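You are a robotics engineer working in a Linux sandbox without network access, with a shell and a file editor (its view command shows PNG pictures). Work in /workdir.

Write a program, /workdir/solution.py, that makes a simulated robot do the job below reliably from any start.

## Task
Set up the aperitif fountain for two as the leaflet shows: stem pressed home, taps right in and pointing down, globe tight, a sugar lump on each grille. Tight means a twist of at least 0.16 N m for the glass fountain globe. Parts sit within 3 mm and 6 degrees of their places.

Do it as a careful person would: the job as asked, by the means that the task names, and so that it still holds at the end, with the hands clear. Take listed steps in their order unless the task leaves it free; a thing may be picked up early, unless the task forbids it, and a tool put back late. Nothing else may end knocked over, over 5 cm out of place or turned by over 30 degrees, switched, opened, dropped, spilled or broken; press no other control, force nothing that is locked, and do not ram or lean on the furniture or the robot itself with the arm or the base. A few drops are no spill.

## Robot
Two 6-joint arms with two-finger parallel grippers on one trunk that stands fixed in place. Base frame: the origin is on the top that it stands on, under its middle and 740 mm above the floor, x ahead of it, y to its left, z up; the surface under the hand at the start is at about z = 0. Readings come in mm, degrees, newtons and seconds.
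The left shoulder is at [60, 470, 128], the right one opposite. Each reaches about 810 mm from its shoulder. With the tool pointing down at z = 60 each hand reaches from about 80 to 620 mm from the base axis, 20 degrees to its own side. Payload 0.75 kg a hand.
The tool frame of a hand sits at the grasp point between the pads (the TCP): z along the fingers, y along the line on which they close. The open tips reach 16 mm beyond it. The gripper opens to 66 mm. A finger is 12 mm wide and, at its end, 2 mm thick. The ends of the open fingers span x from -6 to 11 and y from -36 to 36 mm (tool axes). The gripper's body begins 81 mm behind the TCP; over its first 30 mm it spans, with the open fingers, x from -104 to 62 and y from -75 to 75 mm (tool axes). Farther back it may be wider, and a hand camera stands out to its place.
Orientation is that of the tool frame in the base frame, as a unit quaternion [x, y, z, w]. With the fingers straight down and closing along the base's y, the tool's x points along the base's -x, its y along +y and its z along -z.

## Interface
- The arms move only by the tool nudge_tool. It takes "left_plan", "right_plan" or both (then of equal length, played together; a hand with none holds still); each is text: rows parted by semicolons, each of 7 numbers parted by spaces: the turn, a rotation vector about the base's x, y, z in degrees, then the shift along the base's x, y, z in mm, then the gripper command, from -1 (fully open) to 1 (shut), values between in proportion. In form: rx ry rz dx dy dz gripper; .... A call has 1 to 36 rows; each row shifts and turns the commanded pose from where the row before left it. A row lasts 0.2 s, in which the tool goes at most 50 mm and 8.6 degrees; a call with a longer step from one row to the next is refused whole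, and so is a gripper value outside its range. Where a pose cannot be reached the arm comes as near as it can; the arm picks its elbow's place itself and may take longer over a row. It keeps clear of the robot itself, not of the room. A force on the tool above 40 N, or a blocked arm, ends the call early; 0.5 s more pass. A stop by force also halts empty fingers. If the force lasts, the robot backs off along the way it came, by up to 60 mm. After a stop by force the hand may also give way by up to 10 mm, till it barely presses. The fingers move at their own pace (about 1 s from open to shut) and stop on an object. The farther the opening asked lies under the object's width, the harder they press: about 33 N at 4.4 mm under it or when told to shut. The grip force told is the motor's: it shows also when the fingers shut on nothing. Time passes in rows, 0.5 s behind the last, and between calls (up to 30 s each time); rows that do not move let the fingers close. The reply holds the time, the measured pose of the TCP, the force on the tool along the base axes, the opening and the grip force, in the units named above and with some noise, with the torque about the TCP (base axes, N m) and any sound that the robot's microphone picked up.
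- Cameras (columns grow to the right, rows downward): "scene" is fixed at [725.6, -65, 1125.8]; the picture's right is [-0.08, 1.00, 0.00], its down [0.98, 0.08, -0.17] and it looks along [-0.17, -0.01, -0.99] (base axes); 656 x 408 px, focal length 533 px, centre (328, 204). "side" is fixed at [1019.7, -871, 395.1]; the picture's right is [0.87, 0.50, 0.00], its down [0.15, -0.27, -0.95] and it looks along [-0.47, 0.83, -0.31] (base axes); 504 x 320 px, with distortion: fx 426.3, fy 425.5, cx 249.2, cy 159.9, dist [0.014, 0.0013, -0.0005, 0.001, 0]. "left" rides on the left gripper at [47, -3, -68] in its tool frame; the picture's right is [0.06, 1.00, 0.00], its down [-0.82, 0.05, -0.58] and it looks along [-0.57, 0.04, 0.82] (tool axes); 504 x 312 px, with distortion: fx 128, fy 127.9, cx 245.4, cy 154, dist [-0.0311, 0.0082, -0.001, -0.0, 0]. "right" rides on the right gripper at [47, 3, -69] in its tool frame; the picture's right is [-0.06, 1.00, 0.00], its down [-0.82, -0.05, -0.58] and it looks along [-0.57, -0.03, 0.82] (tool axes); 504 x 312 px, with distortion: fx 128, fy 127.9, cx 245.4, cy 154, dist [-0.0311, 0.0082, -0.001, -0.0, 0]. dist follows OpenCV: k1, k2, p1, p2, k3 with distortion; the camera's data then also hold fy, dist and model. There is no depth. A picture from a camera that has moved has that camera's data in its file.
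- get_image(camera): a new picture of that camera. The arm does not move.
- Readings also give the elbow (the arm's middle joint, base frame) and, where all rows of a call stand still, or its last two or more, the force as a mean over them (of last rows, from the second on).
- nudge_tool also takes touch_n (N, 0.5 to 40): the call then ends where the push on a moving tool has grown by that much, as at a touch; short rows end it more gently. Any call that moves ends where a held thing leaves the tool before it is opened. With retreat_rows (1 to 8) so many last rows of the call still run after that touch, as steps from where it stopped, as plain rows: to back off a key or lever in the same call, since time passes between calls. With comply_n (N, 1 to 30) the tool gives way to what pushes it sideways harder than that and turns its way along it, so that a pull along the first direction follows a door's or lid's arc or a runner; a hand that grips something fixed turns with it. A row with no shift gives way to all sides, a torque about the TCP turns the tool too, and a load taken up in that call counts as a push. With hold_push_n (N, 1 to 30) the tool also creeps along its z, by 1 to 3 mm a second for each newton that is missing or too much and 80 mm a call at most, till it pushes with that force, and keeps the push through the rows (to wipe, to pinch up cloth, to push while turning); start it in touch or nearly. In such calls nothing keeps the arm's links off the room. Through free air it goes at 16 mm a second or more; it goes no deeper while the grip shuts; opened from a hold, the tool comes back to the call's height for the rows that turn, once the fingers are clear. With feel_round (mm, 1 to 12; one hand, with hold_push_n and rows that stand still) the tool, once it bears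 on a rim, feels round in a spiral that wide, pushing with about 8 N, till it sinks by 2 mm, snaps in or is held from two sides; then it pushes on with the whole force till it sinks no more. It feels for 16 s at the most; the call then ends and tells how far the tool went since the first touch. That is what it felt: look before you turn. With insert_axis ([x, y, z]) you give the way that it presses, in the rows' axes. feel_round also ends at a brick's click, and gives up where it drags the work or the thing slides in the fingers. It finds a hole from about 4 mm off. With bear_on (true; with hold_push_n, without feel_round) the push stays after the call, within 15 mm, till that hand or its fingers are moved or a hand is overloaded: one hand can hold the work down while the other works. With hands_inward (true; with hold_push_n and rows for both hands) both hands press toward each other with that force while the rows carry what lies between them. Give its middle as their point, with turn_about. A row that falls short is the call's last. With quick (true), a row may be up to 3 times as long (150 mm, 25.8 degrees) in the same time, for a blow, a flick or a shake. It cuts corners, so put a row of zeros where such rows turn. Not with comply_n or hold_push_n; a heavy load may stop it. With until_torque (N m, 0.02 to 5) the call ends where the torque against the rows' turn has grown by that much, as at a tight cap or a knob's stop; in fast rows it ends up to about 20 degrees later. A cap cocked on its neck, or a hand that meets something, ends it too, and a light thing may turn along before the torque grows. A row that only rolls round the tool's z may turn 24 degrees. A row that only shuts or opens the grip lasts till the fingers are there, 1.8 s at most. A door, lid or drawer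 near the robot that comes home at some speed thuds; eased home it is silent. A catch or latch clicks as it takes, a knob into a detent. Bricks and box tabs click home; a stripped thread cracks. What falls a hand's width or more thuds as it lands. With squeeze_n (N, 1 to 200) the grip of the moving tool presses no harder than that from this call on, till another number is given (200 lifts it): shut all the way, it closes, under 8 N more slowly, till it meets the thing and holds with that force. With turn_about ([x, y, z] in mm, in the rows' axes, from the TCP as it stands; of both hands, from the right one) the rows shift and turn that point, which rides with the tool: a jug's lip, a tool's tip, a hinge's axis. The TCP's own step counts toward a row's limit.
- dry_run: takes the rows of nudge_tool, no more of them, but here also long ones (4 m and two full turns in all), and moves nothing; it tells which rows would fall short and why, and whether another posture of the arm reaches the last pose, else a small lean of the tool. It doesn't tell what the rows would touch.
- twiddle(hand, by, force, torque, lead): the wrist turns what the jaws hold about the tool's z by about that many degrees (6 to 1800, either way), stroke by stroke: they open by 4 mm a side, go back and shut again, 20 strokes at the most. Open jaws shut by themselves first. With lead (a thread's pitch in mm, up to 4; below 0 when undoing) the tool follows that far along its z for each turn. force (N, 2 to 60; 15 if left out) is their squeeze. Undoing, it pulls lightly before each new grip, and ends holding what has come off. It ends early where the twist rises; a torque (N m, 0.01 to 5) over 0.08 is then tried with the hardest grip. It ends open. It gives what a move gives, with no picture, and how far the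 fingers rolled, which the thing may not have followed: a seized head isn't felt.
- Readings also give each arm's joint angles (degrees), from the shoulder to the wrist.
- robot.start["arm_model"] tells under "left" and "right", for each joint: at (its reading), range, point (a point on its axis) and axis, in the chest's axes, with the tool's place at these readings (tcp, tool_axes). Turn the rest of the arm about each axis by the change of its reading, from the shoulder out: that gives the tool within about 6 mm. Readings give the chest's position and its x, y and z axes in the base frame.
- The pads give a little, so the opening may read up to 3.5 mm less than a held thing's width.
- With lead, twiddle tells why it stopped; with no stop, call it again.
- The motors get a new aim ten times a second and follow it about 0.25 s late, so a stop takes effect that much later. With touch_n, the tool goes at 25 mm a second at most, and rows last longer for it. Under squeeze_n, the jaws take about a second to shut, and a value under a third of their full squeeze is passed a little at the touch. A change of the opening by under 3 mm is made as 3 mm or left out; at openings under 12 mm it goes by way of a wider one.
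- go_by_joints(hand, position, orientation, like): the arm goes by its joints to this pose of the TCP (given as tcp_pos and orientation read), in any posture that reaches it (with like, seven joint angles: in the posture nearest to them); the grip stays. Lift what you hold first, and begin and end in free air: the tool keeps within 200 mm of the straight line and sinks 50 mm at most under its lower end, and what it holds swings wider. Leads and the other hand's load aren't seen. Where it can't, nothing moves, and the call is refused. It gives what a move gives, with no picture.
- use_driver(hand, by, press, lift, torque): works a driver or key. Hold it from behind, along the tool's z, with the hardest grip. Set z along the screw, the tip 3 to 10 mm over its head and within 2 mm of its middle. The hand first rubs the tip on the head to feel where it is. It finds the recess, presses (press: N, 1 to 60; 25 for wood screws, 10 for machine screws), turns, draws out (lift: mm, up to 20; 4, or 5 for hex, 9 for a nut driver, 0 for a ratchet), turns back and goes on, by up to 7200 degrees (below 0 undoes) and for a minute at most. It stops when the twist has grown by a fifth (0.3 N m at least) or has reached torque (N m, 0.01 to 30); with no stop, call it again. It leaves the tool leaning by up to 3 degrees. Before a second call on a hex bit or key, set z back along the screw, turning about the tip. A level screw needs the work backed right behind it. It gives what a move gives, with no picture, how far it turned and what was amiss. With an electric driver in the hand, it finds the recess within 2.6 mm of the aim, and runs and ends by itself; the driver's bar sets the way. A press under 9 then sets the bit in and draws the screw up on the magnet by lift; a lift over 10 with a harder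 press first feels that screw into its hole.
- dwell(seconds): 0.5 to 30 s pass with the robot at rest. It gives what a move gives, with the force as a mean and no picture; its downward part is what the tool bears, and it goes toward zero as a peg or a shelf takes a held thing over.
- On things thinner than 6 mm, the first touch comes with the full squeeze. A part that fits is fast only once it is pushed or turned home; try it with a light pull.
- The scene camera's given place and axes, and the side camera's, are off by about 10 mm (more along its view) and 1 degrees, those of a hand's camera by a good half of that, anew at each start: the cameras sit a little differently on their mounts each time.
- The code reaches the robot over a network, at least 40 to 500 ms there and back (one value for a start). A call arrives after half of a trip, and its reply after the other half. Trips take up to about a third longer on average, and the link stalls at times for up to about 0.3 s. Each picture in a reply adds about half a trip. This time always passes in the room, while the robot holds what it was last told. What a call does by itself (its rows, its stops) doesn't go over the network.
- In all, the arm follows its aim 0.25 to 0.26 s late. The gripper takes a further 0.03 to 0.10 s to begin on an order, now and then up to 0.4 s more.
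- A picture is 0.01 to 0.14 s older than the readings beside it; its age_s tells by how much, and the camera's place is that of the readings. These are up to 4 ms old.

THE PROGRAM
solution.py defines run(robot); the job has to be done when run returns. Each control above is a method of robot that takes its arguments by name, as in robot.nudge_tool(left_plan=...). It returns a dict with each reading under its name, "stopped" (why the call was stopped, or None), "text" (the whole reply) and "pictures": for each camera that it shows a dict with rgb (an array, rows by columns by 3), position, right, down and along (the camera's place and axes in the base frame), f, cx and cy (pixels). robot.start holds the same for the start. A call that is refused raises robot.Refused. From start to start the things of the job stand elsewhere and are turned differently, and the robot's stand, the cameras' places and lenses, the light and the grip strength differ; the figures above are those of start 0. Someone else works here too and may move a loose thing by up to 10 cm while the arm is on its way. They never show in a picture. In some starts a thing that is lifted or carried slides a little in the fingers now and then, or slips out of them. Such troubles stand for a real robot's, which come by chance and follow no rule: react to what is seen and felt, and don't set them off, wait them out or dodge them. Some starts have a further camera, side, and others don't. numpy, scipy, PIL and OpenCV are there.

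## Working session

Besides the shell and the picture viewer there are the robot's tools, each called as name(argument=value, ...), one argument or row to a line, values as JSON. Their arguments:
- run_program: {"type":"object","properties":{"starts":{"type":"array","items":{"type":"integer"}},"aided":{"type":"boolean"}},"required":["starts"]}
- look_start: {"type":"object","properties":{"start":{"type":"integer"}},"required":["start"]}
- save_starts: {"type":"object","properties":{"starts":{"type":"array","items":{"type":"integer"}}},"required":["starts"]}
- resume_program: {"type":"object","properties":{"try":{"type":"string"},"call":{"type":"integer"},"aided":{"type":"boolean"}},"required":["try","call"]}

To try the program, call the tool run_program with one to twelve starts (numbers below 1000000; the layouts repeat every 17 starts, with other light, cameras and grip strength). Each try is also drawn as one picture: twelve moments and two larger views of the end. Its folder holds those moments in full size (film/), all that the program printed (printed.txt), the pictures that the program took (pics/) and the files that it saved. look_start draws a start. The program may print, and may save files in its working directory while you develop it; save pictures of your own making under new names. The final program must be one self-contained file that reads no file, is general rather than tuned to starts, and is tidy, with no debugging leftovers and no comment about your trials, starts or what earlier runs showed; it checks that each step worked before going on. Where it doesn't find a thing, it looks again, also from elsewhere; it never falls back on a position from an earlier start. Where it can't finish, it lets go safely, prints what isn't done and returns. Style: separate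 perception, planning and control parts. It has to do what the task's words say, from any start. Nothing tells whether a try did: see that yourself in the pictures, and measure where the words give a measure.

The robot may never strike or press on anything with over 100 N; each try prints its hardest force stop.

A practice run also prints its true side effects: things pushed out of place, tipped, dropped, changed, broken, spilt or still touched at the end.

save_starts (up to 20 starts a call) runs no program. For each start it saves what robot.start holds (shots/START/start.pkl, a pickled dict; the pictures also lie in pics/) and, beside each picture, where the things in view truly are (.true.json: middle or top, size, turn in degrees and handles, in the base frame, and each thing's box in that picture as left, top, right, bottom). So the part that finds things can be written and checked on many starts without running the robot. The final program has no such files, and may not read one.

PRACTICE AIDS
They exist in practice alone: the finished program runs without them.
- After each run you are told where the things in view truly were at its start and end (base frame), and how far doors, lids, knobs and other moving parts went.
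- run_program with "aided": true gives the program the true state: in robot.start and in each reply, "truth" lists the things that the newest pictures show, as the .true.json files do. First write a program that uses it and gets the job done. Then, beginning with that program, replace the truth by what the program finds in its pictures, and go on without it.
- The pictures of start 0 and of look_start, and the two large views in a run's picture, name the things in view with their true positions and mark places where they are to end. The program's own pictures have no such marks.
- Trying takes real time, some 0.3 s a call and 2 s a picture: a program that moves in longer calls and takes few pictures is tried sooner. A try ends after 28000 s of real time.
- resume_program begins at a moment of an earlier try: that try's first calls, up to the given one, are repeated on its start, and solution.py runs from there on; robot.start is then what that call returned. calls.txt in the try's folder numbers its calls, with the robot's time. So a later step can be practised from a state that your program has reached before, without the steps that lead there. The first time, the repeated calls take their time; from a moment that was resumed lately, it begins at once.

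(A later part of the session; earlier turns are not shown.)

```bash
cd /workdir; cat src/11_hand.py src/06_belief.py
```

```text
# ======================================================================================
# Control
# ======================================================================================

class Trouble(Exception):
    """A step did not go as planned."""


class Hand:
    """Drives one arm and its gripper.

    Friction gives each joint some play: the command has to lead by a certain angle before the joint
    follows. That lead is known roughly for either direction and is learned from every free move.
    The joints are springs, so a further lead makes the hand push.
    """

    PARKED = np.array([0, -20, 100, 0, 90, 0.0])
    PLAY = np.array([0.14, 0.78, 0.42, 0.2, 0.22, 0.3])
    STIFFNESS = np.array([170, 270, 400, 62, 65, 10]) * RAD * 1000   # N mm for each degree

    def __init__(self, robot, room, side, pair):
        self.robot, self.room, self.side, self.pair = robot, room, side, pair
        self.tool = room.tools[side]
        self.linkage = self.tool.parent
        self.arm = self.linkage.arm
        self.command, self.command_sure = self.linkage.joints, False
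        self.opening = Tool.OPEN
        self.pinch = np.zeros(3)                        # the point between the pads at which it holds
        self.match = 0.0                                # how well its camera has shown what it holds
        self.heard = ""
        self.learned = np.zeros((2, 6))
        self.weight = 0.0                               # of what it carries, in N
        self.push = np.zeros(3)                         # the force that it is to exert ...
        self.push_point = np.zeros(3)                   # ... at this point in the tool's axes
        self.reply = robot.start

    def levers(self, joints, point):
        """How a point in the tool's axes moves with each joint, in mm for a radian, as columns."""
        motions = self.arm.joint_twists(joints) / RAD
        return motions[:3] + np.cross(motions[3:].T, apply(self.arm.tcp(joints), point)).T

    def leads(self, joints):
        """The leads at which the joints begin to move down and up, as two rows."""
        forearm, wrist, tcp = (self.levers(joints, p)[2] / 1000 for p in (
            apply(inverse(self.arm.tcp(joints)), place(self.arm.links(joints)[2])), -Z * self.arm.tool, np.zeros(3)))
        sag = forearm * [0, 1.2, 0, 0, 0, 0] + wrist * [0, 1.3, 0.3, 0, 0, 0] + tcp * [0, 1.0, 0.6, 2.7, 1.0, 0]
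        play = self.PLAY + np.abs(sag) * [0, 0.3, 0.3, 0, 0, 0]
        load = self.push @ self.levers(joints, self.push_point) + self.weight * tcp * 1000
        return sag + load / self.STIFFNESS + np.outer([-1, 1], play) + self.learned

    def note(self, reply):
        """Takes in a reply; tells whether the robot stopped early, after which it commands both arms to where they are."""
        self.reply = reply
        self.heard += str(reply.get("heard", ""))
        self.room.read(reply)
        for hand in self.pair.values() if reply["stopped"] else ():
            hand.command, hand.command_sure = hand.linkage.joints, False
        if "left the tool" in reply["text"]:
            raise Trouble(f"what the {self.side} hand held slipped out of it")
        if "out of reach" in reply["text"]:
            self.command_directly(self.linkage.joints)
            raise Trouble(f"the {self.side} hand cannot reach that far")
        return bool(reply["stopped"])

    def command_directly(self, joints):
        """Lets the robot itself go to a posture, which also tells its exact command."""
        pose = self.arm.tcp(joints)
        self.command, self.command_sure = joints, False
        with contextlib.suppress(self.robot.Refused):
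            self.command_sure = not self.note(self.robot.go_by_joints(
                hand=self.side, position=place(pose).tolist(), like=np.insert(joints, 2, 0).tolist(),
                orientation=Rotation.from_matrix(pose[:3, :3]).as_quat().tolist()))

    def send(self, commands, **options):
        """Plays joint commands, one a row; tells whether the robot stopped early."""
        commands = np.vstack([self.command, commands])
        poses = self.arm.tcp(commands)
        far, turned = distance(poses[1:], poses[:-1])
        parts = 1 + np.maximum(far / 46, turned / 8).astype(int)
        commands = np.vstack([np.linspace(a, b, n + 1)[1:] for a, b, n in zip(commands, commands[1:], parts)])
        grip = 1 - 2 * self.opening / Tool.OPEN
        for first in range(0, len(commands), 36):
            poses = self.arm.tcp(np.vstack([self.command, commands[first:first + 36]]))
            rows = np.roll(difference(poses[1:], poses[:-1]), 3, 1)
            plan = "; ".join(" ".join(f"{value:.4f}" for value in (*row, grip)) for row in rows)
            try:
                reply = self.robot.nudge_tool(**{self.side + "_plan": plan}, **options)
            except self.robot.Refused as refusal:
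                raise Trouble(f"the robot refused a move ({refusal})") from None
            if self.note(reply):
                return True
            self.command = commands[first:first + 36][-1]
        return False

    def follow(self, path, speed, free=True, **options):
        """Moves the true joints along a path at that many mm a row, easing in and out.

        After a free move the command eases back into the play, so that the joints do not creep on.
        """
        start = self.linkage.joints
        path = np.vstack([start, np.asarray(path) - self.linkage.offsets])
        poses = self.arm.tcp(path)
        lengths = np.maximum(distance(poses[1:], poses[:-1])[0], norm(np.diff(path, axis=0) * [9, 9, 7, 5, 5, 4]))
        marks = np.concatenate([[0], np.cumsum(lengths + 1e-6)])
        count = 1 + int(marks[-1] / speed + 0.7)
        paces = np.minimum(1, np.minimum(np.arange(count) + 1, count - np.arange(count)) / 2.5)
        targets = np.stack([np.interp(np.cumsum(paces) / paces.sum() * marks[-1], marks, q) for q in path.T], 1)
        down, up = self.leads(start)
        lean = np.clip((self.command - start - down) / np.maximum(up - down, 0.1), 0, 1)
        commands, run = [], np.zeros(6)
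        for target, step in zip(targets, np.diff(np.vstack([start, targets]), axis=0)):
            lean = np.clip(lean + step / 0.04, 0, 1)
            run = np.where(run * step > 0, run + step, step)
            down, up = self.leads(target)
            commands.append(target + down + lean * (up - down))
        aim = commands[-1]
        if free:
            commands += [aim, aim, aim + (0.5 - lean) * (up - down) * [0, 0.6, 0.5, 0, 0, 0]]
        stopped = self.send(commands, **options)
        if free and not stopped:
            self._learn(aim, run)
        return stopped

    def _learn(self, aim, run):
        """Moves the leads of the direction in which each joint last ran toward those that it needed."""
        surplus = np.clip(aim - self.linkage.joints - self.leads(self.linkage.joints), -0.7, 0.7)
        news = np.where(np.outer([-1, 1], run) > 0.1, surplus * [0.35, 0.5, 0.3, 0.2, 0.2, 0.2], 0)
        self.learned += news + 0.4 * news[::-1]
        middle, half = self.learned.mean(0), np.diff(self.learned, axis=0)[0] / 2
        self.learned = middle + np.outer([-1, 1], np.clip(half, -0.5 * self.PLAY, 0.6 * self.PLAY))

    def postures(self, poses):
        """The true joint angles that bring the true TCP to each of some poses in turn."""
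        like = self.linkage.joints + self.linkage.offsets
        path = self.arm.nearest(inverse(self.linkage.stand) @ poses @ inverse(self.linkage.rest @ self.tool.local), like)
        if not np.abs(np.diff(np.vstack([like, path]), axis=0)).max() < 25:
            raise Trouble(f"the {self.side} hand cannot reach that far")
        return path

    def glide(self, goal, speed=12, **options):
        """Moves the TCP straight to a pose."""
        now = self.tool.pose()
        far, turned = distance(goal, now)
        shares = np.linspace(0, 1, 2 + int(far / 8 + turned / 3))[1:]
        return self.follow(self.postures(nudged(now, np.outer(shares, difference(goal, now)))), speed, **options)

    def travel(self, goal, speed=40):
        """Goes round all that is in the way to a pose of the TCP, or to a posture."""
        space = Space(self.room, self.side)
        posture = goal if goal.ndim == 1 else space.postures(goal)
        path = None if np.isnan(posture[0]) else space.route(posture, max(self.tool.gap, self.opening))
        if path is None:
            raise Trouble(f"the {self.side} hand finds no way")
        if self.follow(path, speed) or f"{self.side} forearm leant" in self.reply["text"]:
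            raise Trouble(f"the {self.side} arm met something on its way")
        if not self.command_sure and space.slack(posture, self.tool.gap, True) > 15:
            self.command_directly(self.command)

    def settle(self, goal, tolerance, point=np.zeros(3), weights=np.eye(3), tries=4):
        """Corrects the pose till a point in the tool's axes misses by less than the tolerance; gives the miss.

        The shoulder, which has most play, is left out of corrections that hardly need it.
        """
        for left in range(tries, -1, -1):
            now, joints = self.tool.pose(), self.linkage.joints + self.linkage.offsets
            miss = np.concatenate([weights @ (apply(goal, point) - apply(now, point)), 0.4 * difference(goal, now)[3:]])
            if norm(miss) < tolerance or not left:
                return norm(miss)
            rows = np.vstack([weights @ self.levers(joints, point) * RAD, 0.4 * self.arm.joint_twists(joints)[3:] / RAD])
            step = np.linalg.solve(rows.T @ rows + 0.002 * np.eye(6), rows.T @ miss)
            rows[:, 1] = 0
            without = np.linalg.solve(rows.T @ rows + 0.002 * np.eye(6), rows.T @ miss)
            if self.follow([joints + (without if norm(rows @ without - miss) < 0.6 * tolerance else step)], 6):
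                raise Trouble(f"the {self.side} hand met something")

    def press(self, goal, way, point, most, force=0.0, lead=2.5):
        """Feels its way to a pose from the side of way, pushing harder where it sticks, up to some force.

        It ends early at a sound. Gives how far a point in the tool's axes still is from its goal.
        """
        def height():
            return (apply(self.tool.pose(), point) - apply(goal, point)) @ way

        self.push_point, self.heard, gap = point, "", self.tool.gap
        for _ in range(30):
            before = height()
            if before < 0.3 or self.heard:
                break
            self.push = -force * way
            if self.glide(shift(way * (before - lead)) @ goal, 3, free=False) or abs(self.tool.gap - gap) > 2.5:
                raise Trouble(f"what the {self.side} hand pressed came loose in its fingers")
            if before - height() < 0.6:
                if force >= most:
                    break
                force = min(force + max(1.5, most / 6), most)
        return height()

    def back_off(self):
        self.glide(self.tool.pose() @ shift(-BACK_OFF * Z), 8, free=False)

    def relax(self):
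        """Stops pushing and stays where it is."""
        self.push = np.zeros(3)
        easy = self.linkage.joints + self.leads(self.linkage.joints).mean(0)
        self.send([(self.command + easy) / 2, easy])

    def set_jaws(self, opening, squeeze=200):
        self.opening = opening
        self.send([self.command], squeeze_n=squeeze)
        for _ in range(3):
            if opening < 1 and self.reply[self.side + "_gripper_force"] > 1 or abs(self.tool.gap - opening) < 2.5:
                break
            self.send([self.command] * 2)


class Belief:
    """The joint uncertainty of everything that is estimated: an extended Kalman filter."""

    SIZE = 180

    def __init__(self):
        self.error = np.zeros(self.SIZE)
        self.covariance = np.zeros((self.SIZE, self.SIZE))
        self.members = []

    def claim(self, member, sigma):
        first = self.members[-1].slot.stop if self.members else 0
        self.members.append(member)
        member.slot = slice(first, first + len(sigma))
        self.forget(member.slot, np.diag(np.square(sigma)))

    def forget(self, slot, covariance):
        self.covariance[slot], self.covariance[:, slot] = 0, 0
        self.covariance[slot, slot] = covariance

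    def propose(self, link, information, pull):
        """Tries the error that best explains a measured motion; link takes errors to that motion."""
        cross = self.covariance @ link.T
        gain = np.linalg.inv(np.eye(len(link)) + information @ link @ cross)
        self.error = cross @ gain @ (pull + information @ link @ self.error)

    def accept(self, link, information):
        cross = self.covariance @ link.T
        self.covariance -= cross @ np.linalg.solve(np.eye(len(link)) + information @ link @ cross, information) @ cross.T
        self.covariance = (self.covariance + self.covariance.T) / 2
        for member in self.members:
            member.absorb(self.error[member.slot])
        self.discard()

    def discard(self):
        self.error = np.zeros(self.SIZE)


class Frame:
    """A pose that is estimated, relative to a parent or to the room."""

    def __init__(self, belief, local, sigma, parent=None):
        self.belief, self.local, self.parent = belief, local, parent
        belief.claim(self, sigma)

    def absorb(self, error):
        self.local = nudged(self.local, error) if error.any() else self.local

    def pose(self):
        error = self.belief.error[self.slot]
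        local = nudged(self.local, error) if error.any() else self.local
        return self.parent.pose() @ local if self.parent else local

    def motion(self):
        """The motion of space with which it moves for each error of the belief, as columns."""
        if not self.parent:
            columns, outer = np.zeros((6, self.belief.SIZE)), np.eye(4)
        else:
            columns, outer = self.parent.motion(), self.parent.pose()
        columns[:, self.slot] += carried(outer) @ twists(self.local)
        return columns

    def _spread(self, sigma, axes):
        """The covariance of steps of that size in some axes, which are given in the room."""
        if axes is None:
            return np.diag(np.square(sigma))
        inner = inverse(self.parent.pose()) @ axes if self.parent else axes
        steps = np.linalg.solve(twists(self.local), carried(inner) @ twists(np.eye(4))) * sigma
        return steps @ steps.T

    def reset(self, parent, pose, sigma, axes=None):
        """Puts it at a pose in the room, from now on carried by that parent."""
        self.parent = parent
        self.local = inverse(parent.pose()) @ pose if parent else pose
        self.belief.forget(self.slot, self._spread(sigma, axes))

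    def loosen(self, sigma, axes=None):
        self.belief.covariance[self.slot, self.slot] += self._spread(sigma, axes)

    def doubt(self, other, point):
        """How uncertain the place of a point on it is, seen from another frame."""
        link = self.motion() - other.motion()
        link = link[:3] + np.cross(link[3:].T, point).T
        return np.sqrt(np.trace(link @ self.belief.covariance @ link.T))


class Linkage:
    """The true place of an arm's end: each joint is read with an offset, and the arm stands shifted."""

    def __init__(self, belief, arm):
        self.belief, self.arm = belief, arm
        self.values = np.zeros(9)
        self.joints, self.rest = np.zeros(6), np.eye(4)
        belief.claim(self, [0.7, 0.7, 0.7, 3, 3, 3, 9, 9, 5])

    @property
    def offsets(self):
        return (self.values + self.belief.error[self.slot])[:6]

    @property
    def stand(self):
        return shift((self.values + self.belief.error[self.slot])[6:])

    def absorb(self, error):
        self.values = self.values + error

    def read(self, joints, tcp):
        self.joints, self.rest = joints, inverse(self.arm.tcp(joints)) @ tcp

    def pose(self):
        return self.stand @ self.arm.tcp(self.joints + self.offsets) @ self.rest

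    def motion(self):
        columns = np.zeros((6, self.belief.SIZE))
        columns[:, self.slot] = np.hstack([carried(self.stand) @ self.arm.joint_twists(self.joints + self.offsets),
                                           np.eye(6)[:, :3]])
        return columns


class Tool(Frame):
    """The true TCP. It wanders a little about the end of its linkage as the arm moves."""

    WANDER = np.array([0.9, 0.9, 0.9, 0.2, 0.2, 0.2])
    OPEN = 66.0

    def __init__(self, belief, arm):
        super().__init__(belief, np.eye(4), self.WANDER, Linkage(belief, arm))
        self.gap = self.OPEN

    def read(self, joints, tcp, gap):
        kept = np.exp(-np.abs(joints - self.parent.joints).sum() / 60)
        self.local = nudged(np.eye(4), kept * difference(self.local, np.eye(4)))
        self.belief.covariance[self.slot] *= kept
        self.belief.covariance[:, self.slot] *= kept
        self.loosen(self.WANDER * np.sqrt(1 - kept ** 2))
        self.parent.read(joints, tcp)
        self.gap = gap

    def fingers(self):
        return [(shape, self.pose() @ shift(Y * side * self.gap / 2)) for side, shape in FINGERS.items()]


class Body(Frame):
    """A thing in the room."""

    def __init__(self, belief, kind, pose, sigma):
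        super().__init__(belief, pose, sigma)
        self.kind, self.shape = kind, kind.shape
        self.known = True       # false while it has to be looked for
        self.match = None       # the share of its edges that the last picture showed where expected
        self.inspected = False  # whether it has been seen from close by since it was last moved

    def middle(self):
        return apply(self.pose(), self.shape.middle)

    def seen(self):
        return (self.match or 0) > self.kind.least_match


def cross_entropy(score, size, spreads, count=300):
    """The best point of a score over standard normal variables, sought with ever sharper responses."""
    random = np.random.default_rng(0)
    mean, covariance = np.zeros(size), np.eye(size) * 1.5
    for spread in spreads:
        samples = random.multivariate_normal(mean, covariance, count)
        samples[0] = mean
        elite = samples[np.argsort(-score(samples, spread))[:count // 12]]
        mean, covariance = elite.mean(0), np.cov(elite.T) * 1.3 + np.eye(size) * 2e-4
    return mean


def sight(body, camera, picture, blockers):
    """Fits a body's edges in a picture and lets the belief learn from it if they match.

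    Gives the share of the edges that match, or None if too little of the body is in view.
    """
    belief = body.belief
    picture.pose = camera.pose()
    edges = Edges(picture, body.shape, body.pose(), blockers)
    if edges.count < 14:
        return None
    link = body.motion() - camera.motion()
    values, vectors = np.linalg.eigh(link @ belief.covariance @ link.T)
    root = vectors * np.sqrt(np.maximum(values, 1e-14))
    blur = np.sqrt(np.mean(np.square(edges.rows(body.pose()) @ root).sum(1)))
    if blur > 1.6:
        centre = shift(body.middle())
        steps = np.linalg.solve(twists(centre), root)
        thinned = slice(None, None, 1 + edges.count // 120)
        points, normals = apply(inverse(centre) @ body.pose(), edges.local[thinned]), edges.normals[thinned]

        def score(samples, spread):
            pixels = picture.pixels(apply(inverse(picture.pose) @ nudged(centre, samples @ steps.T), points))
            return edges.layer.respond(pixels, normals, spread).mean(1) - 0.003 * np.square(samples).sum(1)

        best = cross_entropy(score, 6, [s for s in (6, 6, 4, 4, 2, 2, 1, 1) if s < 1.3 * blur])
        belief.error = belief.covariance @ link.T @ np.linalg.lstsq(root.T, best, rcond=None)[0]
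    for reach, width in ((5, 2.2), (3, 1.2), (2, 0.8))[int(blur < 0.8):]:
        picture.pose = camera.pose()
        edges = Edges(picture, body.shape, body.pose(), blockers)
        if edges.count < 10:
            belief.discard()
            return None
        edges.search(reach)
        for _ in range(2):
            information, pull = edges.information(body.pose(), width)
            belief.propose(link, information, pull)
            picture.pose = camera.pose()
    match = edges.match(body.pose())
    surprise = norm(np.linalg.lstsq(root, link @ belief.error, rcond=None)[0])
    if match > body.kind.least_match and surprise < 6.5:
        belief.accept(link, information)
    else:
        belief.discard()
        match = min(match, body.kind.least_match)
    picture.pose = camera.pose()
    return match
```

```bash
cd /workdir; cat src/04_parts2.py
```

```text
SLAB, SOCKET_TOP, RING_X, BOARD_TOP = 19.5, 38.0, 70.0, 8.0
HEAD_END, HEAD_TOP, TAP_HEIGHT, BARREL_X = 22.0, 155.8, 144.0, 48.0


def plinth_shape():
    shape = Shape(2.0).prism(rounded(250, 120, (45, 29)), 0, SLAB).box(33.8, 27.4, SLAB, SOCKET_TOP)
    shape.mouth(rectangle(21, 15), shift(Z * SOCKET_TOP))
    for side in (1, -1):
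        shape.turned([(0, SLAB), (28.8, SLAB), (28.1, 24.4), (0, 24.4)], shift(X * side * RING_X))
        shape.mouth(circle(25.1, 40), shift([side * RING_X, 0, 24.4]))
    return shape


def board_shape(side):
    """The board for the stem (side 1) or for the globe (side -1) with the holders on it."""
    shape = Shape(3.0).box(290, 270, 0, BOARD_TOP).box(9.5, 19.6, BOARD_TOP, 29, shift([-36.7 * side, -25, 0]))
    for x in (20, 90):
        shape.turned([(11, BOARD_TOP), (11, 22), (0, 22)], shift([x * side, -25, 0]))
    if side > 0:
        return shape.box(34, 28, BOARD_TOP, 21.5, shift([-30, 70, 0]))
    return shape.turned([(26, BOARD_TOP), (26, 13.7), (0, 13.7)], shift(65 * Y))


def leaflet_shape():
    """The leaning card, from the middle of its lower edge; x points out of its face."""
    shape = Shape(8.0, bevels=apply(turn(Y, -27), SPOKES)).box(4, 420, 0, 297, turn(Y, -27) @ shift(-2 * X))
    return shape.solid([(x, y, z) for y in (-210, 210) for x, z in ((-5, 0), (-140, 262), (-195, 0))], opaque=False)


def stem_shape():
    shape = Shape(1.5).box(20, 13.4, 2, 18.2).box(2 * HEAD_END, 24.8, 132.2, HEAD_TOP)
    shape.turned([(0, 18.2), (17, 18.2), (17, 22.4), (7.5, 30.3), (8, 40), (12.4, 55.2), (7.15, 86.6),
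                  (7.25, 100), (7.05, 117.5), (12, 132.2)]).turned([(5, HEAD_TOP), (5, 167), (0, 167)])
    for side in (1, -1):
        shape.mouth(rectangle(11.7, 11.7), frame([side * HEAD_END, 0, TAP_HEIGHT], side * X, Z))
    return shape


def glass_shape():
    """Its tint changes at the edge of the foot, in the middle of the bowl's wall, and at both edges of the brim."""
    shape = Shape(1.5, shade=1, glassy=True)
    shape.turned([(0, 0), (24, 0), (24, 4), (9.4, 14.8), (20.3, 30), (25.8, 61), (25.9, 82), (0, 82)], opaque=False)
    shape.surface([(0, 0), (24, 0), (24, 4), (8, 15.5)]).surface([(8, 15.5), (17.6, 30.5), (23.2, 61), (24, 72), (25.3, 82)])
    return shape.surface([(25.9, 81.9), (25.9, 82), (23.5, 82), (23.5, 81.9)])


def grille_shape():
    return Shape(1.5).turned([(0, 0), (20, 0), (20, 7), (29.2, 7), (29.2, 10)]).tube(27.8, 29.2, 10, 16)


def tap_shape():
    """From the face of its collar, with x along the pipe."""
    pipe, barrel = frame(np.zeros(3), X, Y), shift(X * BARREL_X)
    shape = Shape(1.0).box(10, 10, -17.3, 0, pipe).turned([(0, 0), (8.8, 0), (8.8, 2.2), (5.65, 2.2), (5.65, 39)], pipe)
    shape.turned([(0, -20.7), (3, -20.7), (4.7, -8.7), (10, -8.7), (10, 12.3), (0, 12.3)], barrel)
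    return shape.mouth(circle(6, 16), barrel @ shift(12.3 * Z))


def key_shape():
    shape = Shape(1.0).box(27.4, 4.6, 21, 29.5)
    return shape.turned([(0, 0), (2.7, 0), (4, 2), (4, 15.5), (8, 15.5), (8, 17), (7, 17), (7, 30), (0, 30)])


def globe_shape():
    shape = Shape(2.0).turned([(0, 0), (19, 0), (19, 14), (0, 14)])
    shape.turned([(19, 14), (34.8, 22.7), (46.3, 36.2), (50, 51.8), (46.3, 67.5), (37, 78.7), (28, 86)], opaque=False)
    return shape.turned([(0, 86), (28, 86), (28, 104), (0, 104)]).mouth(circle(23.3, 40), shift(104 * Z))


def around(middle, axis, first, width, cost, angles):
    """Pinches across a round piece, with the closing axis turned from the first by some angles."""
    return [(middle, apply(turn(axis, angle), first), width, cost) for angle in angles]


HALF_TURN, ROUND = turn(Z, [0, 180]), turn(Z, np.arange(0, 360, 15))

PLINTH = Kind("plinth", plinth_shape(), "pale", 0.33, pinches=[(32 * Z, X, 33.8, 0), (32 * Z, Y, 27.4, 0)])
BOARDS = (Kind("stem board", board_shape(1), "blue"), Kind("globe board", board_shape(-1), "blue"))
LEAFLET = Kind("leaflet", leaflet_shape(), "pale")
STEM = Kind("stem", stem_shape(), "pale", 0.35, [Y], [X, Z], alike=HALF_TURN,
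            pinches=around(101 * Z, Z, X, 14.4, 0, range(0, 180, 15)) + [(144 * Z, X, 44, 0.7), (144 * Z, Y, 24.8, 0.7)])
GLASS = Kind("glass", glass_shape(), "green", 0.22, [Z], [leaning(15), X], [(69 * Z, Y, 51.7, 0)], ROUND)
GRILLE = Kind("grille", grille_shape(), "pale", 0.42, [Z], [leaning(17)], [(12 * Z, Y, 58.4, 0)], ROUND)
LUMP = Kind("sugar lump", Shape(1.5).box(27, 18, -5.8, 5.8), "pale", 0.45, [Z], [Y, X],
            [(3.5 * Z, Y, 18, 0), (3.5 * Z, X, 27, 0.2)], turn([0 * Z, X, Y, Z], 180))
TAP = Kind("tap", tap_shape(), "brass", 0.35, [Y, -Y, leaning(15)], [Z, -Z],
           around(23 * X, X, Y, 11.3, 0.2, range(0, 180, 15)) + around([BARREL_X, 0, 1.5], Z, Y, 20, 0, range(-45, 46, 15)))
KEY = Kind("key", key_shape(), "dark", 0.33, [[0.3, 1, 0], [-0.3, 1, 0]], [Z, Y, -Z], alike=HALF_TURN,
           pinches=around(24 * Z, Z, Y, 14, 0, (-15, 0, 15)) + [(25.2 * Z, X, 27.4, 0.3)])
GLOBE = Kind("globe", globe_shape(), "green", 0.42, [Z, leaning(55)], [leaning(103), leaning(113)], [(96 * Z, Y, 56, 0)], ROUND)
FLAT = (PLINTH, *BOARDS)


@dataclasses.dataclass
class Fit:
    """How a kind of part is handled and goes into its seat."""
    way: np.ndarray     # out of the seat, in the part's axes
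    tip: np.ndarray     # the point that goes in first
    depth: float        # how far it goes in
    inside: float       # how near to home it has to get to be surely past the seat's mouth
    play: float         # how far off the middle it can sit there
    probe: float        # the push with which it seeks the mouth, in N
    force: float        # the most push with which it goes home, in N
    squeeze: float      # in N
    weight: float       # in N
    thread: float = 0   # the last part of the way, which it has to be screwed


FITS = {STEM: Fit(Z, 2 * Z, 16, 12.5, 0.3, 4.5, 30, 200, 1.5),
        GLASS: Fit(Z, 0 * Z, 5, 2.5, 0.8, 3, 1.5, 18, 0.8),
        GRILLE: Fit(Z, 0 * Z, 7, 3.5, 1.5, 1.5, 1.5, 15, 0.3),
        LUMP: Fit(Z, -5.8 * Z, 3, 3.5, 1.5, 1.5, 0, 8, 0),
        TAP: Fit(X, -17.3 * X, 17.3, 13.5, 0.5, 3, 6, 200, 0.4),
        KEY: Fit(Z, 0 * Z, 15.5, 12, 0.4, 3, 12, 200, 0.1),
        GLOBE: Fit(Z, 0 * Z, 11, 8, 0.3, 1.5, 1.5, 25, 2, 6),
        PLINTH: Fit(Z, 0 * Z, 0, 0, 0, 0, 0, 200, 0)}
TIGHT = 0.2     # the twist that makes the globe tight with some to spare, in N m


@dataclasses.dataclass(eq=False)
class Seat:
    """A place for a kind of part on the thing that takes it."""
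    kind: Kind
    host: object
    local: np.ndarray
    unscrewed: float = 0    # how much of the way is still to be screwed
    part: object = None     # the part that is in it
    done: bool = False      # whether that has been seen to sit right
    mendings: int = 0       # how often it had to be put right

    def pose(self):
        return self.host.pose() @ self.local

    def way(self):
        """The direction out of it."""
        return self.pose()[:3, :3] @ FITS[self.kind].way

    def offset(self, part):
        """Where the tip of a part is from its place, in the seat's axes."""
        tip = FITS[self.kind].tip
        return apply(inverse(self.pose()) @ part.pose(), tip) - tip

    def height(self, part):
        """How far a part still has to go in."""
        return self.offset(part) @ FITS[self.kind].way

    def aside(self, part):
        return self.offset(part) - self.height(part) * FITS[self.kind].way

    def holds(self, part):
        """Whether a part sits well within the limits of the task, leaving aside what has to be screwed."""
        off = distance(part.pose(), self.pose())[1] if self.kind.alike is not ROUND else angle_between(part.pose()[:3, 2], self.way())
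        return norm(self.aside(part)) < 2.3 and self.height(part) < 1.5 + self.unscrewed and off < 4.5

    def rests_on(self, other):
        """Whether its part stands on that of another seat."""
        return self.host is other.host and norm((place(self.local) - place(other.local))[:2]) < 1 and self.local[2, 3] > other.local[2, 3]

    def holding(self, part, height, aside=0):
        """The TCP that holds a part, as it lies in the fingers, at some height before its place."""
        return self.pose() @ shift(FITS[self.kind].way * height + aside) @ inverse(part.local)


# The leaflet's steps in their order: the part, the kind of thing that takes it, and its places on each of those.
STEPS = ((STEM, PLINTH, [shift(20.3 * Z)]),
         (GLASS, PLINTH, shift([[RING_X, 0, SLAB], [-RING_X, 0, SLAB]])),
         (GRILLE, PLINTH, shift([[RING_X, 0, 94.5], [-RING_X, 0, 94.5]])),
         (LUMP, PLINTH, shift([[RING_X, 0, 110], [-RING_X, 0, 110]])),
         (TAP, STEM, HALF_TURN @ shift([HEAD_END, 0, TAP_HEIGHT])),
         (KEY, TAP, [shift([BARREL_X, 0, -3.2])]),
         (GLOBE, STEM, [shift(HEAD_TOP * Z)]))
```

```bash
cd /workdir; ls runs | tail -12; grep -n "" runs/027_start0/trace.txt | sed -n '/choose lump/,$p' | cut -c1-230 | head -80
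```

```text
026_start3
026_start4
026_start6
027_start0
027_start3
027_start4
027_start6
028_start16
028_start2
028_start5
028_start7
029_start5
358:choose lump left cost 1.60 width 18 tilt 40.05 xup 0.64
359:    travel 313 l q [  14.   25.   95.  -30.   35. -104.] miss [-0.1 -0.7  0.2  0.  -0.  -0.1]
360:  look 314 left board:0.71 lump:0.74 (0.9s)
361:    glide 315 l miss [-0.9 -1.9 -1.1  0.1  0.1  0.1] push 0.00 F [-2.6  0.   0.7] T [0.   0.09 0.04] gap 33.10 sur [-0.1   0.4  -0.14  0.05 -0.23  0.04]
362:  look 316 left board:0.66 lump:0.85 (0.7s)
363:    settle 316 l 1.0 [-0.3  0.7 -0.6 -0.7  0.7 -0.4]
364:    glide 317 l miss [ 0.1 -0.4 -1.2 -0.  -0.1  0.3] push 0.00 F [ 0.9  0.5 -0.1] T [0.03 0.07 0.07] gap 33.10 sur [ 0.01  0.32  0.01  0.06 -0.15 -0.1 ]
365:    settle 317 l 1.2 [ 0.1 -0.4 -1.2 -0.  -0.1  0.3]
366:    jaws 318 (0, 8) gap 17.50 grip 7.00
367:    glide 319 l miss [-1.1 -0.2 -2.5  0.2  0.3 -0.1] push 0.00 F [-0.5 -0.2 -2.5] T [-0.06 -0.06 -0.04] gap 17.50 sur [-0.02 -1.29 -0.53  0.39  0.08 -0.35]
368:  look 320 left board:0.67 lump:0.80 (0.8s)
369:lifted 320 lump [ 2.5  0.3 -0.  -0.   0.9 -0.3] 0.80 [615.0, 410.0, 53.0] 39.00 17 est [612.45 405.44  53.41] 39.50 16.14
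370:    travel 321 l q [  62.   34.   65.  -33.   53. -128.] miss [-0.  -1.6  1.3 -0.1 -0.4 -0.4]
371:  look 322 left board:0.71 board:0.73 plinth:0.78 grille:0.52 grille:0.48 stem:0.55 globe:0.64 tap:0.58 tap:0.61 lump:0.49 (1.1s)
372:    glide 324 l miss [-0.5 -1.6  1.5 -0.3 -0.1 -0.2] push 0.00 F [ 0.5 -2.6  0.3] T [-0.02 -0.05  0.09] gap 17.50 sur [ 0.08  0.57  0.22  0.17  0.1  -0.02]
373:    travel 325 r q [ 24.  30. 101.  99.  66. -41.] miss 
374:  look 326 left board:0.62 board:0.75 plinth:0.60 grille:0.62 grille:0.60 stem:0.49 globe:0.64 tap:0.31 tap:0.70 glass:0.54 lump:0.39 (0.9s)
375:  look 327 right board:0.81 plinth:0.63 grille:0.62 grille:0.70 stem:0.67 glass:0.65 glass:0.65 lump:0.48 (1.2s)
376:!!!! Trouble: the sugar lump is not where it should be.
377:== checkpoint 327 recover
378:    travel 329 r q [ -0. -20. 100.   0.  90.  -0.] miss 
379:    glide 330 l miss [ 0.4  0.5 -2.9  0.3  0.2  0. ] push 0.00 F [-0.4 -0.8 -2. ] T [-0.04 -0.02  0.06] gap 17.50 sur [ 0.11 -1.38 -0.43  0.03 -0.03 -0.11]
380:    travel 331 l q [ 23.  39.  69.  -7.  93. -20.] miss [-1.1  0.6 -1.3  0.3  0.3  0. ]
381:  look 332 left board:0.83 plinth:0.36 tap:0.65 lump:0.31 key:0.57 (0.8s)
382:!!!! Trouble: the left hand cannot reach that far.
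383:== checkpoint 332 recover
384:    travel 334 l q [ 7. 42. 68. 26. 96. 42.] miss [-1.4 -0.5 -0.3  0.1  0.3 -0. ]
385:  look 335 left board:0.78 tap:0.62 lump:0.73 key:0.53 (0.9s)
386:    glide 336 l miss [-0.3 -0.4 -1.  -0.2  0.1 -0.2] push 0.00 F [0.  0.3 0.4] T [-0.02  0.03  0.04] gap 17.50 sur [ 0.1   0.3   0.35 -0.22 -0.31 -0.  ]
387:    glide 337 l miss [ 0.4 -0.1  0.7  0.  -0.1 -0. ] push 0.00 F [1.3 0.4 1.5] T [-0.03  0.09 -0.05] gap 17.50 sur [ 0.02  1.18  0.36 -0.12 -0.09  0.17]
388:    glide 338 l miss [-0.4 -0.2  0.9  0.1 -0.   0.1] push 0.00 F [ 1.3 -0.9  1.4] T [-0.01  0.08 -0.04] gap 17.50 sur [-0.09  1.3   0.16 -0.05 -0.13 -0.29]
389:    glide 339 l miss [ 0.1 -0.2  1.4 -0.1 -0.1  0. ] push 0.00 F [-5.   0.8  1.2] T [ 0.05  0.06 -0.04] gap 17.50 sur [-0.1   1.32 -0.38 -0.11 -0.1  -0.16]
390:    glide 340 l miss [ 0.5 -0.2  2.2 -0.3 -0.3 -0.1] push 0.00 F [ 1.  -0.8  4.2] T [-0.01  0.17 -0.03] gap 17.50 sur [ 0.03  1.37 -0.03 -0.28 -0.16  0.1 ]
391:    glide 341 l miss [ 0.7 -0.2  2.4 -0.2 -0.4 -0. ] push 1.50 F [0.8 0.7 4.2] T [-0.05  0.17 -0.07] gap 17.50 sur [ 0.13  1.42 -0.19 -0.26  0.01  0.37]
392:  pressed 341 left 7.07 push 1.50 
393:    jaws 343 (26.5,) gap 26.60 grip 0.00
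394:    glide 344 l miss [-1.2 -0.2  0.8 -0.1  0.1  0. ] push 0.00 F [-6.5 -0.9  0.2] T [-0.04 -0.11  0.05] gap 26.60 sur [-0.08  1.43 -0.8  -0.24  0.21  0.29]
395:put down 344 [489.0, 329.0, 38.0] -139.00 3 est [486.81 323.76  14.78] 40.07 0.54
396:    travel 346 l q [ -0. -20. 100.   0.  90.  -0.] miss 
397:  look 347 scene board:0.82 board:0.82 plinth:0.80 grille:0.76 grille:0.68 stem:0.58 globe:0.66 tap:0.64 tap:0.60 (0.8s)
398:== checkpoint 347 next
399:    travel 348 l q [11. 38. 66. 10. 89. 38.] miss 
400:  look 349 left board:0.76 tap:0.65 key:0.57 (0.9s)
401:    travel 350 l q [ 42.  32.  90. -52.  78.  91.] miss 
402:  look 351 left board:0.71 tap:0.64 key:0.48 (0.8s)
403:  fit 351 lump True 0.77 [491.0, 328.0, 14.0] -140.00 0 est [487.39 323.51  14.42] 40.89 1.20
404:  fit 351 key True 0.49 [432.0, 319.0, 23.0] 96.00 0 est [428.11 314.89  21.63] 95.57 0.16
405:choose lump left cost 1.64 width 18 tilt 40.05 xup 0.64
406:    travel 352 l q [  5.  48.  57.  25. 104.  45.] miss [-0.7  0.1  1.9 -0.   0.1  0. ]
407:  look 353 left board:0.77 tap:0.65 lump:0.83 key:0.59 (0.7s)
408:    glide 354 l miss [-2.7 -0.4 -2.3 -0.   0.5 -0.2] push 0.00 F [-3.5 -0.9 -0.8] T [-0.06 -0.06  0.08] gap 32.70 sur [ 0.03 -0.5  -0.12 -0.11 -0.08 -0.19]
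409:  look 355 left board:0.71 tap:0.61 lump:0.89 key:0.61 (0.6s)
410:    settle 357 l 0.6 [-0.1 -0.5 -0.4  0.  -0.9  0.3]
411:    glide 358 l miss [ 0.  -1.6 -0.  -0.3  0.  -0.1] push 0.00 F [-3.1  0.4  0.1] T [ 0.   -0.09  0.03] gap 32.70 sur [ 0.03  0.39  0.21 -0.11 -0.13 -0.05]
412:    settle 359 l 0.5 [-0.1 -0.5 -0.1  0.   0.  -0.2]
413:    jaws 360 (0, 8) gap 17.50 grip 8.30
414:    glide 361 l miss [ 0.1 -0.7 -3.9 -0.1  0.1  0.1] push 0.00 F [-1.5 -0.6 -2. ] T [ 0.05 -0.1   0.03] gap 17.50 sur [-0.08 -1.53 -0.43 -0.05  0.42  0.31]
415:  look 362 left board:0.81 tap:0.58 lump:0.75 key:0.61 (0.8s)
416:lifted 362 lump [-0.   0.4  0.1 -0.5  2.1  0.1] 0.75 [491.0, 327.0, 56.0] -140.00 1 est [488.08 322.68  57.51] -139.78 2.18
417:    travel 364 l q [  61.   34.   64.  -31.   54. -129.] miss [ 1.2  0.3  0.7  0.1 -0.2 -0.1]
418:  look 365 left board:0.72 board:0.73 plinth:0.76 grille:0.70 grille:0.49 stem:0.52 globe:0.60 tap:0.61 tap:0.61 lump:0.47 (0.8s)
419:    glide 366 l miss [-2.  -1.8  0.3 -0.3  0.  -0.1] push 0.00 F [-0.7  1.2 -0.1] T [ 0.   -0.04 -0.03] gap 17.50 sur [ 0.13  0.53 -0.25  0.06  0.22  0.19]
420:    travel 367 r q [ 25.  30. 101.  99.  66. -41.] miss 
421:  look 368 left board:0.65 board:0.72 plinth:0.76 grille:0.75 grille:0.46 stem:0.48 globe:0.63 tap:0.46 tap:0.57 lump:0.44 (0.8s)
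422:  look 369 right board:0.81 plinth:0.63 grille:0.64 grille:0.69 stem:0.71 glass:0.58 glass:0.67 lump:0.51 (1.1s)
423:  measured 369 [433.0, -26.0, 123.0] -20.00 3 est [428.98 -30.98 119.54] -20.52 0.88
424:    settle 369 l 0.8 [-0.5 -0.6  1.4  0.2 -0.8 -0. ]
425:  look 370 left board:0.65 board:0.72 plinth:0.76 grille:0.75 grille:0.47 stem:0.47 globe:0.65 tap:0.52 tap:0.57 lump:0.59 (1.3s)
426:  look 371 right board:0.82 plinth:0.63 grille:0.64 grille:0.73 stem:0.67 glass:0.57 glass:0.62 lump:0.57 (1.3s)
427:  measured 371 [433.0, -26.0, 123.0] -20.00 3 est [428.59 -31.18 119.58] -19.25 1.57
428:    settle 373 l 0.6 [-0.3 -0.5  0.6  0.5  0.3 -0. ]
429:    glide 374 l miss [ 0.  -0.4 -0.4  0.2  0.1 -0.1] push 0.00 F [ 3.6 -6.1 -0.2] T [0.06 0.1  0.06] gap 17.50 sur [-0.12 -1.41  0.67 -0.33 -0.31  0.45]
430:    glide 375 l miss [-0.1 -0.5  0.6 -0.1  0.  -0. ] push 0.00 F [ 4.3 -6.7 -0.4] T [0.03 0.05 0.07] gap 17.50 sur [-0.04 -1.19  0.38 -0.19 -0.09  0.22]
431:    glide 376 l miss [ 0.1  0.1 -1.1 -0.1  0.1 -0. ] push 0.00 F [-1.4  3.2 -0.1] T [-0.09 -0.07  0.  ] gap 17.50 sur [-0.06  1.19  0.18 -0.12  0.12  0.06]
432:  pressed 376 left -2.49 push 0.00 
433:    glide 377 l miss [ 0.4  0.1  1.5 -0.2 -0.1  0.1] push 0.00 F [ 0.3 -0.3  2.2] T [0.05 0.08 0.07] gap 17.50 sur [ 0.12  1.3   0.47 -0.13 -0.19  0.06]
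434:    glide 378 l miss [ 0.5 -0.1  1.8 -0.1 -0.1  0.2] push 0.00 F [ 0.6 -0.9  2.5] T [0.05 0.05 0.05] gap 17.50 sur [ 0.09  1.24  0.56  0.02 -0.32  0.03]
435:    glide 379 l miss [ 0.9 -0.6  2.9 -0.1 -0.2  0. ] push 0.00 F [ 0.3 -0.2  4.4] T [0.08 0.   0.07] gap 17.50 sur [-0.04  1.25  0.73  0.23 -0.3  -0.18]
436:  pressed 379 left 1.71 push 0.00 
437:home 379 [ 1.15 -0.2  -3.29 -0.07 -0.22  0.01] False
```

```bash
cd /workdir; cat rl.py; cat lg.py; cat zz.py; cat dev.py
```

```text
# python3 rl.py RUN kind first last : believed vs true offset from the nearest seat, look by look
exec(open('/workdir/dev.py').read()); load_common()
run=sys.argv[1].replace('.','_start'); kind=BY_WORD[sys.argv[2]]; a,b=int(sys.argv[3]),int(sys.argv[4]); PT=None
def cen(T,w,p):
    c=[t for t in T if 'size' in t and not t['name'].startswith('board') and t['name'].endswith(w)]
    return min(c,key=lambda t:norm(t['centre']-p)) if c else None
for f in snaps(run):
    n=int(f.split('/')[-1][:4])
    if not a<=n<=b: continue
    room,P,T=unsnap(f); pl=room.of_kind(PLINTH)[0]
    part=next((x for x in room.of_kind(kind) if x.parent in room.tools.values()),None) or min(room.of_kind(kind),key=lambda x:norm(x.middle()-place(P.pose)))
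    def rl(x): return apply(inverse(pl.pose()),x.middle())
    r0=rl(part); room.see(P); r1=rl(part)
    PT=cen(T,'plinth',pl.middle()) or PT; t=cen(T,sys.argv[2],part.middle()); s=''
    if PT and t and norm(t['centre']-part.middle())<30:
        F=shift(np.array(PT['centre'])*[1,1,0])@turn(Z,PT['yaw']); s='true %s err %s'%(apply(inverse(F),np.array(t['centre'])).round(1),(r1-apply(inverse(F),np.array(t['centre']))).round(1))
    print(n,P.camera[0],'held' if part.parent in room.tools.values() else '',r0.round(1),'->',r1.round(1),s,' '.join('%s:%.2f'%(nm(x.kind)[:3],x.match) for x in room.bodies if x.match and x.kind not in BOARDS and norm(x.middle()-pl.middle())<200))
# python3 lg.py RUN side first last : readings
exec(open('/workdir/dev.py').read())
L=load('/workdir/runs/%s/log.pkl'%sys.argv[1].replace('.','_start')); h=sys.argv[2]; a,b=int(sys.argv[3]),int(sys.argv[4]); T0=None
for n,name,k,r in L:
    if a<=n<=b:
        if name=='get_image':
            tt=r.get('truth',[]); tt=tt if isinstance(tt,list) else tt['things']
            print(n,'img',k['camera'],[(t['centre'],t['yaw'],t['tilt']) for t in tt if len(sys.argv)>5 and t['name'].endswith(sys.argv[5]) and 'size' in t]); continue
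        T=tcp_read(r,h); T0=T if T0 is None else T0
        print(n,name[:5],[x for x in k if x.endswith('plan')],'t %.1f'%r['t'],difference(T,T0).round(1),'gap',r[h+'_finger_gap'],'F',r[h+'_contact_force'],r.get('heard',''),r['stopped'] or '')
# python3 zz.py KIND half run:n ... : zoom on the body of that kind nearest to the view axis, after the look
exec(open('/workdir/dev.py').read()); load_common()
tiles=[]; kind=BY_WORD.get(sys.argv[1],PLINTH); H=float(sys.argv[2])
for a in sys.argv[3:]:
    run,n=a.split(':'); run=run if '_' in run else run.replace('.','_start'); room,P,T=snap(run,int(n)); room.see(P); P.pose=room.cameras[P.camera].pose()
    g=min(room.of_kind(kind),key=lambda b:norm(b.middle()-place(P.pose))*(1+angle_between(b.middle()-place(P.pose),P.pose[:3,2])/60))
    uv=P.project(g.middle()); half=P.focal[0]*H/norm(g.middle()-place(P.pose))
    marks=[(Edges(P,b.shape,b.pose(),room.blockers(P.camera,b)).pixels,(0,0,255) if b is g else (0,200,0)) for b in room.bodies if b.known and b.kind is not LEAFLET]
    marks+=[(Edges(P,sh,po).pixels,(255,255,0)) for t in room.tools.values() for sh,po in t.fingers()]
    if os.environ.get('ONE'): tiles.append(zoom(P,uv,half,int(os.environ['ONE']),marks,label='%s %s %s'%(a,P.camera,g.match and round(g.match,2)))); continue
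    tiles+=[zoom(P,uv,half,340,label='%s %s %s'%(a,P.camera,g.match and round(g.match,2))),zoom(P,uv,half,340,marks)]
sheet(tiles,min(len(tiles),1400//tiles[0].shape[0]))
import glob,pickle,sys,time,json,os
for _f in sorted(glob.glob('/workdir/src/[0-9][0-9]_*.py')): exec(compile(open(_f).read(),_f,'exec'))
np.set_printoptions(precision=2,suppress=True,linewidth=200)
def load(p): return pickle.load(open(p,'rb'))
def start_of(s): return load(f'/workdir/shots/{s}/start.pkl')
def sheet(tiles,cols,fn='/workdir/v/a.jpg'):
    tiles=list(tiles)
    while len(tiles)%cols: tiles.append(tiles[0]*0)
    cv2.imwrite(fn,np.vstack([np.hstack(tiles[i:i+cols]) for i in range(0,len(tiles),cols)]),[1,88])
def zoom(P,uv,half,size,marks=(),gamma=0.85,label=''):
    size=np.broadcast_to(size,2); k=size[0]/(2*half); M=np.array([[k,0,size[0]/2-uv[0]*k],[0,k,size[1]/2-uv[1]*k]])
    im=cv2.warpAffine(P.rgb[...,::-1],M,tuple(int(s) for s in size),flags=cv2.INTER_CUBIC)
    im=np.ascontiguousarray((255*(np.clip(im,0,255)/255.)**gamma).astype(np.uint8))
    for pts,col in marks:
        for p in np.asarray(pts).reshape(-1,2)@M[:,:2].T+M[:,2]:
            if np.all(np.abs(p)<5000): cv2.circle(im,(int(p[0]*16),int(p[1]*16)),18,col,-1,cv2.LINE_AA,4)
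    cv2.putText(im,str(label),(4,16),0,0.5,(0,0,255),1)
    return im
def tcp_read(r,h):
    T=shift(r[h+'_tcp_pos']); T[:3,:3]=Rotation.from_quat(r[h+'_orientation']).as_matrix(); return T
def load_common():
    g=globals(); src=open('/workdir/exp/common.py').read().replace("open('trace.txt','a').write(s+'\\n')","pass"); src=src[:src.index('_print=print')]
    exec(compile(src,'common','exec'),g)
def snaps(run): return sorted(glob.glob(f'/workdir/runs/{run}/st/*.z'))
def snap(run,n): return unsnap(max(f for f in snaps(run) if int(f.split('/')[-1][:4])<=n))
```

```bash
cd /workdir; export OMP_NUM_THREADS=1; python3 rl.py 027.0 lump 365 390; python3 lg.py 027.0 left 369 384 lump;  grep -n "" runs/027_start0/trace.txt | sed -n '437,452p' | cut -c1-230
```

```text
365 l held [-67.7   3.3 133.5] -> [-66.6   3.1 134.9] true [-67.2   3.2 133. ] err [ 0.5 -0.2  1.9] pli:0.76 gri:0.70 gri:0.49 ste:0.52 lum:0.47
368 l held [-69.6  -0.6 125.3] -> [-69.7  -0.4 125.4] true [-70.2  -0.  123. ] err [ 0.6 -0.4  2.4] pli:0.76 gri:0.75 gri:0.46 ste:0.48 lum:0.44
369 r held [-69.7  -0.4 125.4] -> [-70.   -0.6 119.5] true [-70.2  -0.  123. ] err [ 0.2 -0.6 -3.5] pli:0.63 gri:0.64 gri:0.69 ste:0.71 gla:0.58 gla:0.67 lum:0.51
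370 l held [-70.   -0.7 119.6] -> [-70.3  -1.  120.1] true [-70.2  -0.  123. ] err [-0.  -0.9 -2.9] pli:0.76 gri:0.75 gri:0.47 ste:0.47 lum:0.59
371 r held [-70.3  -1.  120.1] -> [-70.3  -0.9 119.5] true [-70.2  -0.  123. ] err [-0.1 -0.9 -3.5] pli:0.63 gri:0.64 gri:0.73 ste:0.67 gla:0.57 gla:0.62 lum:0.57
383 l  [-70.   0. 110.] -> [-68.3   2.3 110. ] true [-68.1   2.9 110. ] err [-0.2 -0.5 -0. ] pli:0.76 gri:0.62 gri:0.46 ste:0.53 gla:0.49 lum:0.47
384 r  [-68.3   2.3 110. ] -> [-68.1   2.4 110.3] true [-68.1   2.9 110. ] err [ 0.  -0.5  0.3] pli:0.64 gri:0.66 gri:0.70 ste:0.67 gla:0.66 gla:0.68 lum:0.60
387 l  [-68.1   2.4 110.3] -> [-68.    2.  110.3] true [-68.1   2.9 110. ] err [ 0.1 -0.9  0.3] pli:0.65 gri:0.35 gri:0.49 ste:0.56 gla:0.47 gla:0.42 lum:0.78
389 r  [-68.    2.  110.3] -> [-68.    2.  110.3] true [-68.1   2.9 110. ] err [ 0.1 -0.9  0.3] pli:0.64 gri:0.63 gri:0.56 ste:0.72 gla:0.66 gla:0.65 lum:0.73
369 img right [([602.0, -355.0, 14.0], 125.0, 0), ([433.0, -26.0, 123.0], -20.0, 3)]
370 img left [([602.0, -355.0, 14.0], 125.0, 0), ([433.0, -26.0, 123.0], -20.0, 3)]
371 img right [([602.0, -355.0, 14.0], 125.0, 0), ([433.0, -26.0, 123.0], -20.0, 3)]
372 nudge ['left_plan'] t 833.0 [ 0.  0.  0.  0.  0. -0.] gap 17.5 F [1.8, -4.6, -1.1]  
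373 nudge ['left_plan'] t 835.0 [1.5 2.  4.6 0.3 0.2 0.2] gap 17.5 F [1.0, -1.4, 0.3]  
374 nudge ['left_plan'] t 836.7 [ 1.7  2.   2.1 -0.   0.   0.1] gap 17.5 F [3.6, -6.1, -0.2]  
375 nudge ['left_plan'] t 838.1 [ 1.5  1.9  0.6 -0.3 -0.   0.1] gap 17.5 F [4.3, -6.7, -0.4]  
376 nudge ['left_plan'] t 839.2 [ 1.7  2.4 -2.5 -0.3 -0.   0.2] gap 17.5 F [-1.4, 3.2, -0.1]  
377 nudge ['left_plan'] t 840.3 [ 2.1  2.4 -4.  -0.4 -0.1  0.3] gap 17.5 F [0.3, -0.3, 2.2]  
378 nudge ['left_plan'] t 841.5 [ 2.1  2.2 -5.2 -0.3 -0.2  0.4] gap 17.5 F [0.6, -0.9, 2.5]  
379 nudge ['left_plan'] t 842.8 [ 2.5  1.7 -5.3 -0.3 -0.3  0.2] gap 17.5 F [0.3, -0.2, 4.4]  
380 nudge ['left_plan'] t 843.9 [ 2.5  1.5 -5.1 -0.4 -0.4  0.4] gap 17.5 F [1.3, -1.9, 0.2]  
381 nudge ['left_plan'] t 845.0 [ 2.6  1.3 -5.  -0.6 -0.5  0.3] gap 26.2 F [0.8, -1.7, 0.4]  
382 nudge ['left_plan'] t 847.4 [-17.4  10.   25.1  -0.6  -0.7   0.3] gap 26.2 F [3.5, -5.5, -0.5]  
383 img left [([602.0, -355.0, 14.0], 125.0, 0), ([436.0, -24.0, 110.0], -21.0, 0)]
384 img right [([602.0, -355.0, 14.0], 125.0, 0), ([436.0, -24.0, 110.0], -21.0, 0)]
437:home 379 [ 1.15 -0.2  -3.29 -0.07 -0.22  0.01] False
438:inside 379 [ 1.15 -0.2  -3.29 -0.07 -0.22  0.01]
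439:    jaws 381 (26.5,) gap 26.20 grip 0.00
440:    glide 382 l miss [ 0.5 -0.7 -0.4 -0.  -0.2 -0.1] push 0.00 F [ 3.5 -5.5 -0.5] T [-0.09  0.02 -0.02] gap 26.20 sur [ 0.03 -1.33  0.43  0.23  0.24  0.05]
441:  look 383 left board:0.65 board:0.76 plinth:0.76 grille:0.62 grille:0.46 stem:0.53 globe:0.62 tap:0.59 glass:0.49 lump:0.47 (0.9s)
442:  look 384 right board:0.84 plinth:0.64 grille:0.66 grille:0.70 stem:0.67 glass:0.66 glass:0.68 lump:0.60 (1.0s)
443:    travel 386 l q [ 62.  25.  83. -46.  35.  59.] miss 
444:  look 387 left board:0.58 board:0.92 plinth:0.65 grille:0.35 grille:0.49 stem:0.56 globe:0.60 glass:0.47 glass:0.42 lump:0.78 (1.1s)
445:    travel 388 r q [ 24.  31. 101.  99.  66. -42.] miss 
446:  look 389 right board:0.85 plinth:0.64 grille:0.63 grille:0.56 stem:0.72 glass:0.66 glass:0.65 lump:0.73 (0.8s)
447:CONFIRM 389 lump False [ 2.   2.1  0.3  0.6 -0.   0.3] [436.0, -24.0, 110.0] -21.00 0 plinth [499.0, -50.0, 19.0] -20.00
448:== checkpoint 389 next
449:    travel 390 r q [  0. -20. 100.  -0.  90.   0.] miss 
450:    travel 392 l q [  64.   30.   71.  -36.   53. -124.] miss [ 0.7  0.5  1.7 -0.1 -0.3 -0.1]
451:  look 393 left board:0.69 board:0.76 plinth:0.73 grille:0.54 grille:0.45 stem:0.61 globe:0.66 tap:0.62 glass:0.16 lump:0.46 (0.8s)
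452:    glide 394 l miss [-2.  -1.5 -0.2 -0.1 -0.2 -0.2] push 0.00 F [-1.5  4.2 -0.8] T [-0.07  0.03  0.  ] gap 33.40 sur [-0.1   0.52 -0.24  0.23 -0.01 -0.13]
```

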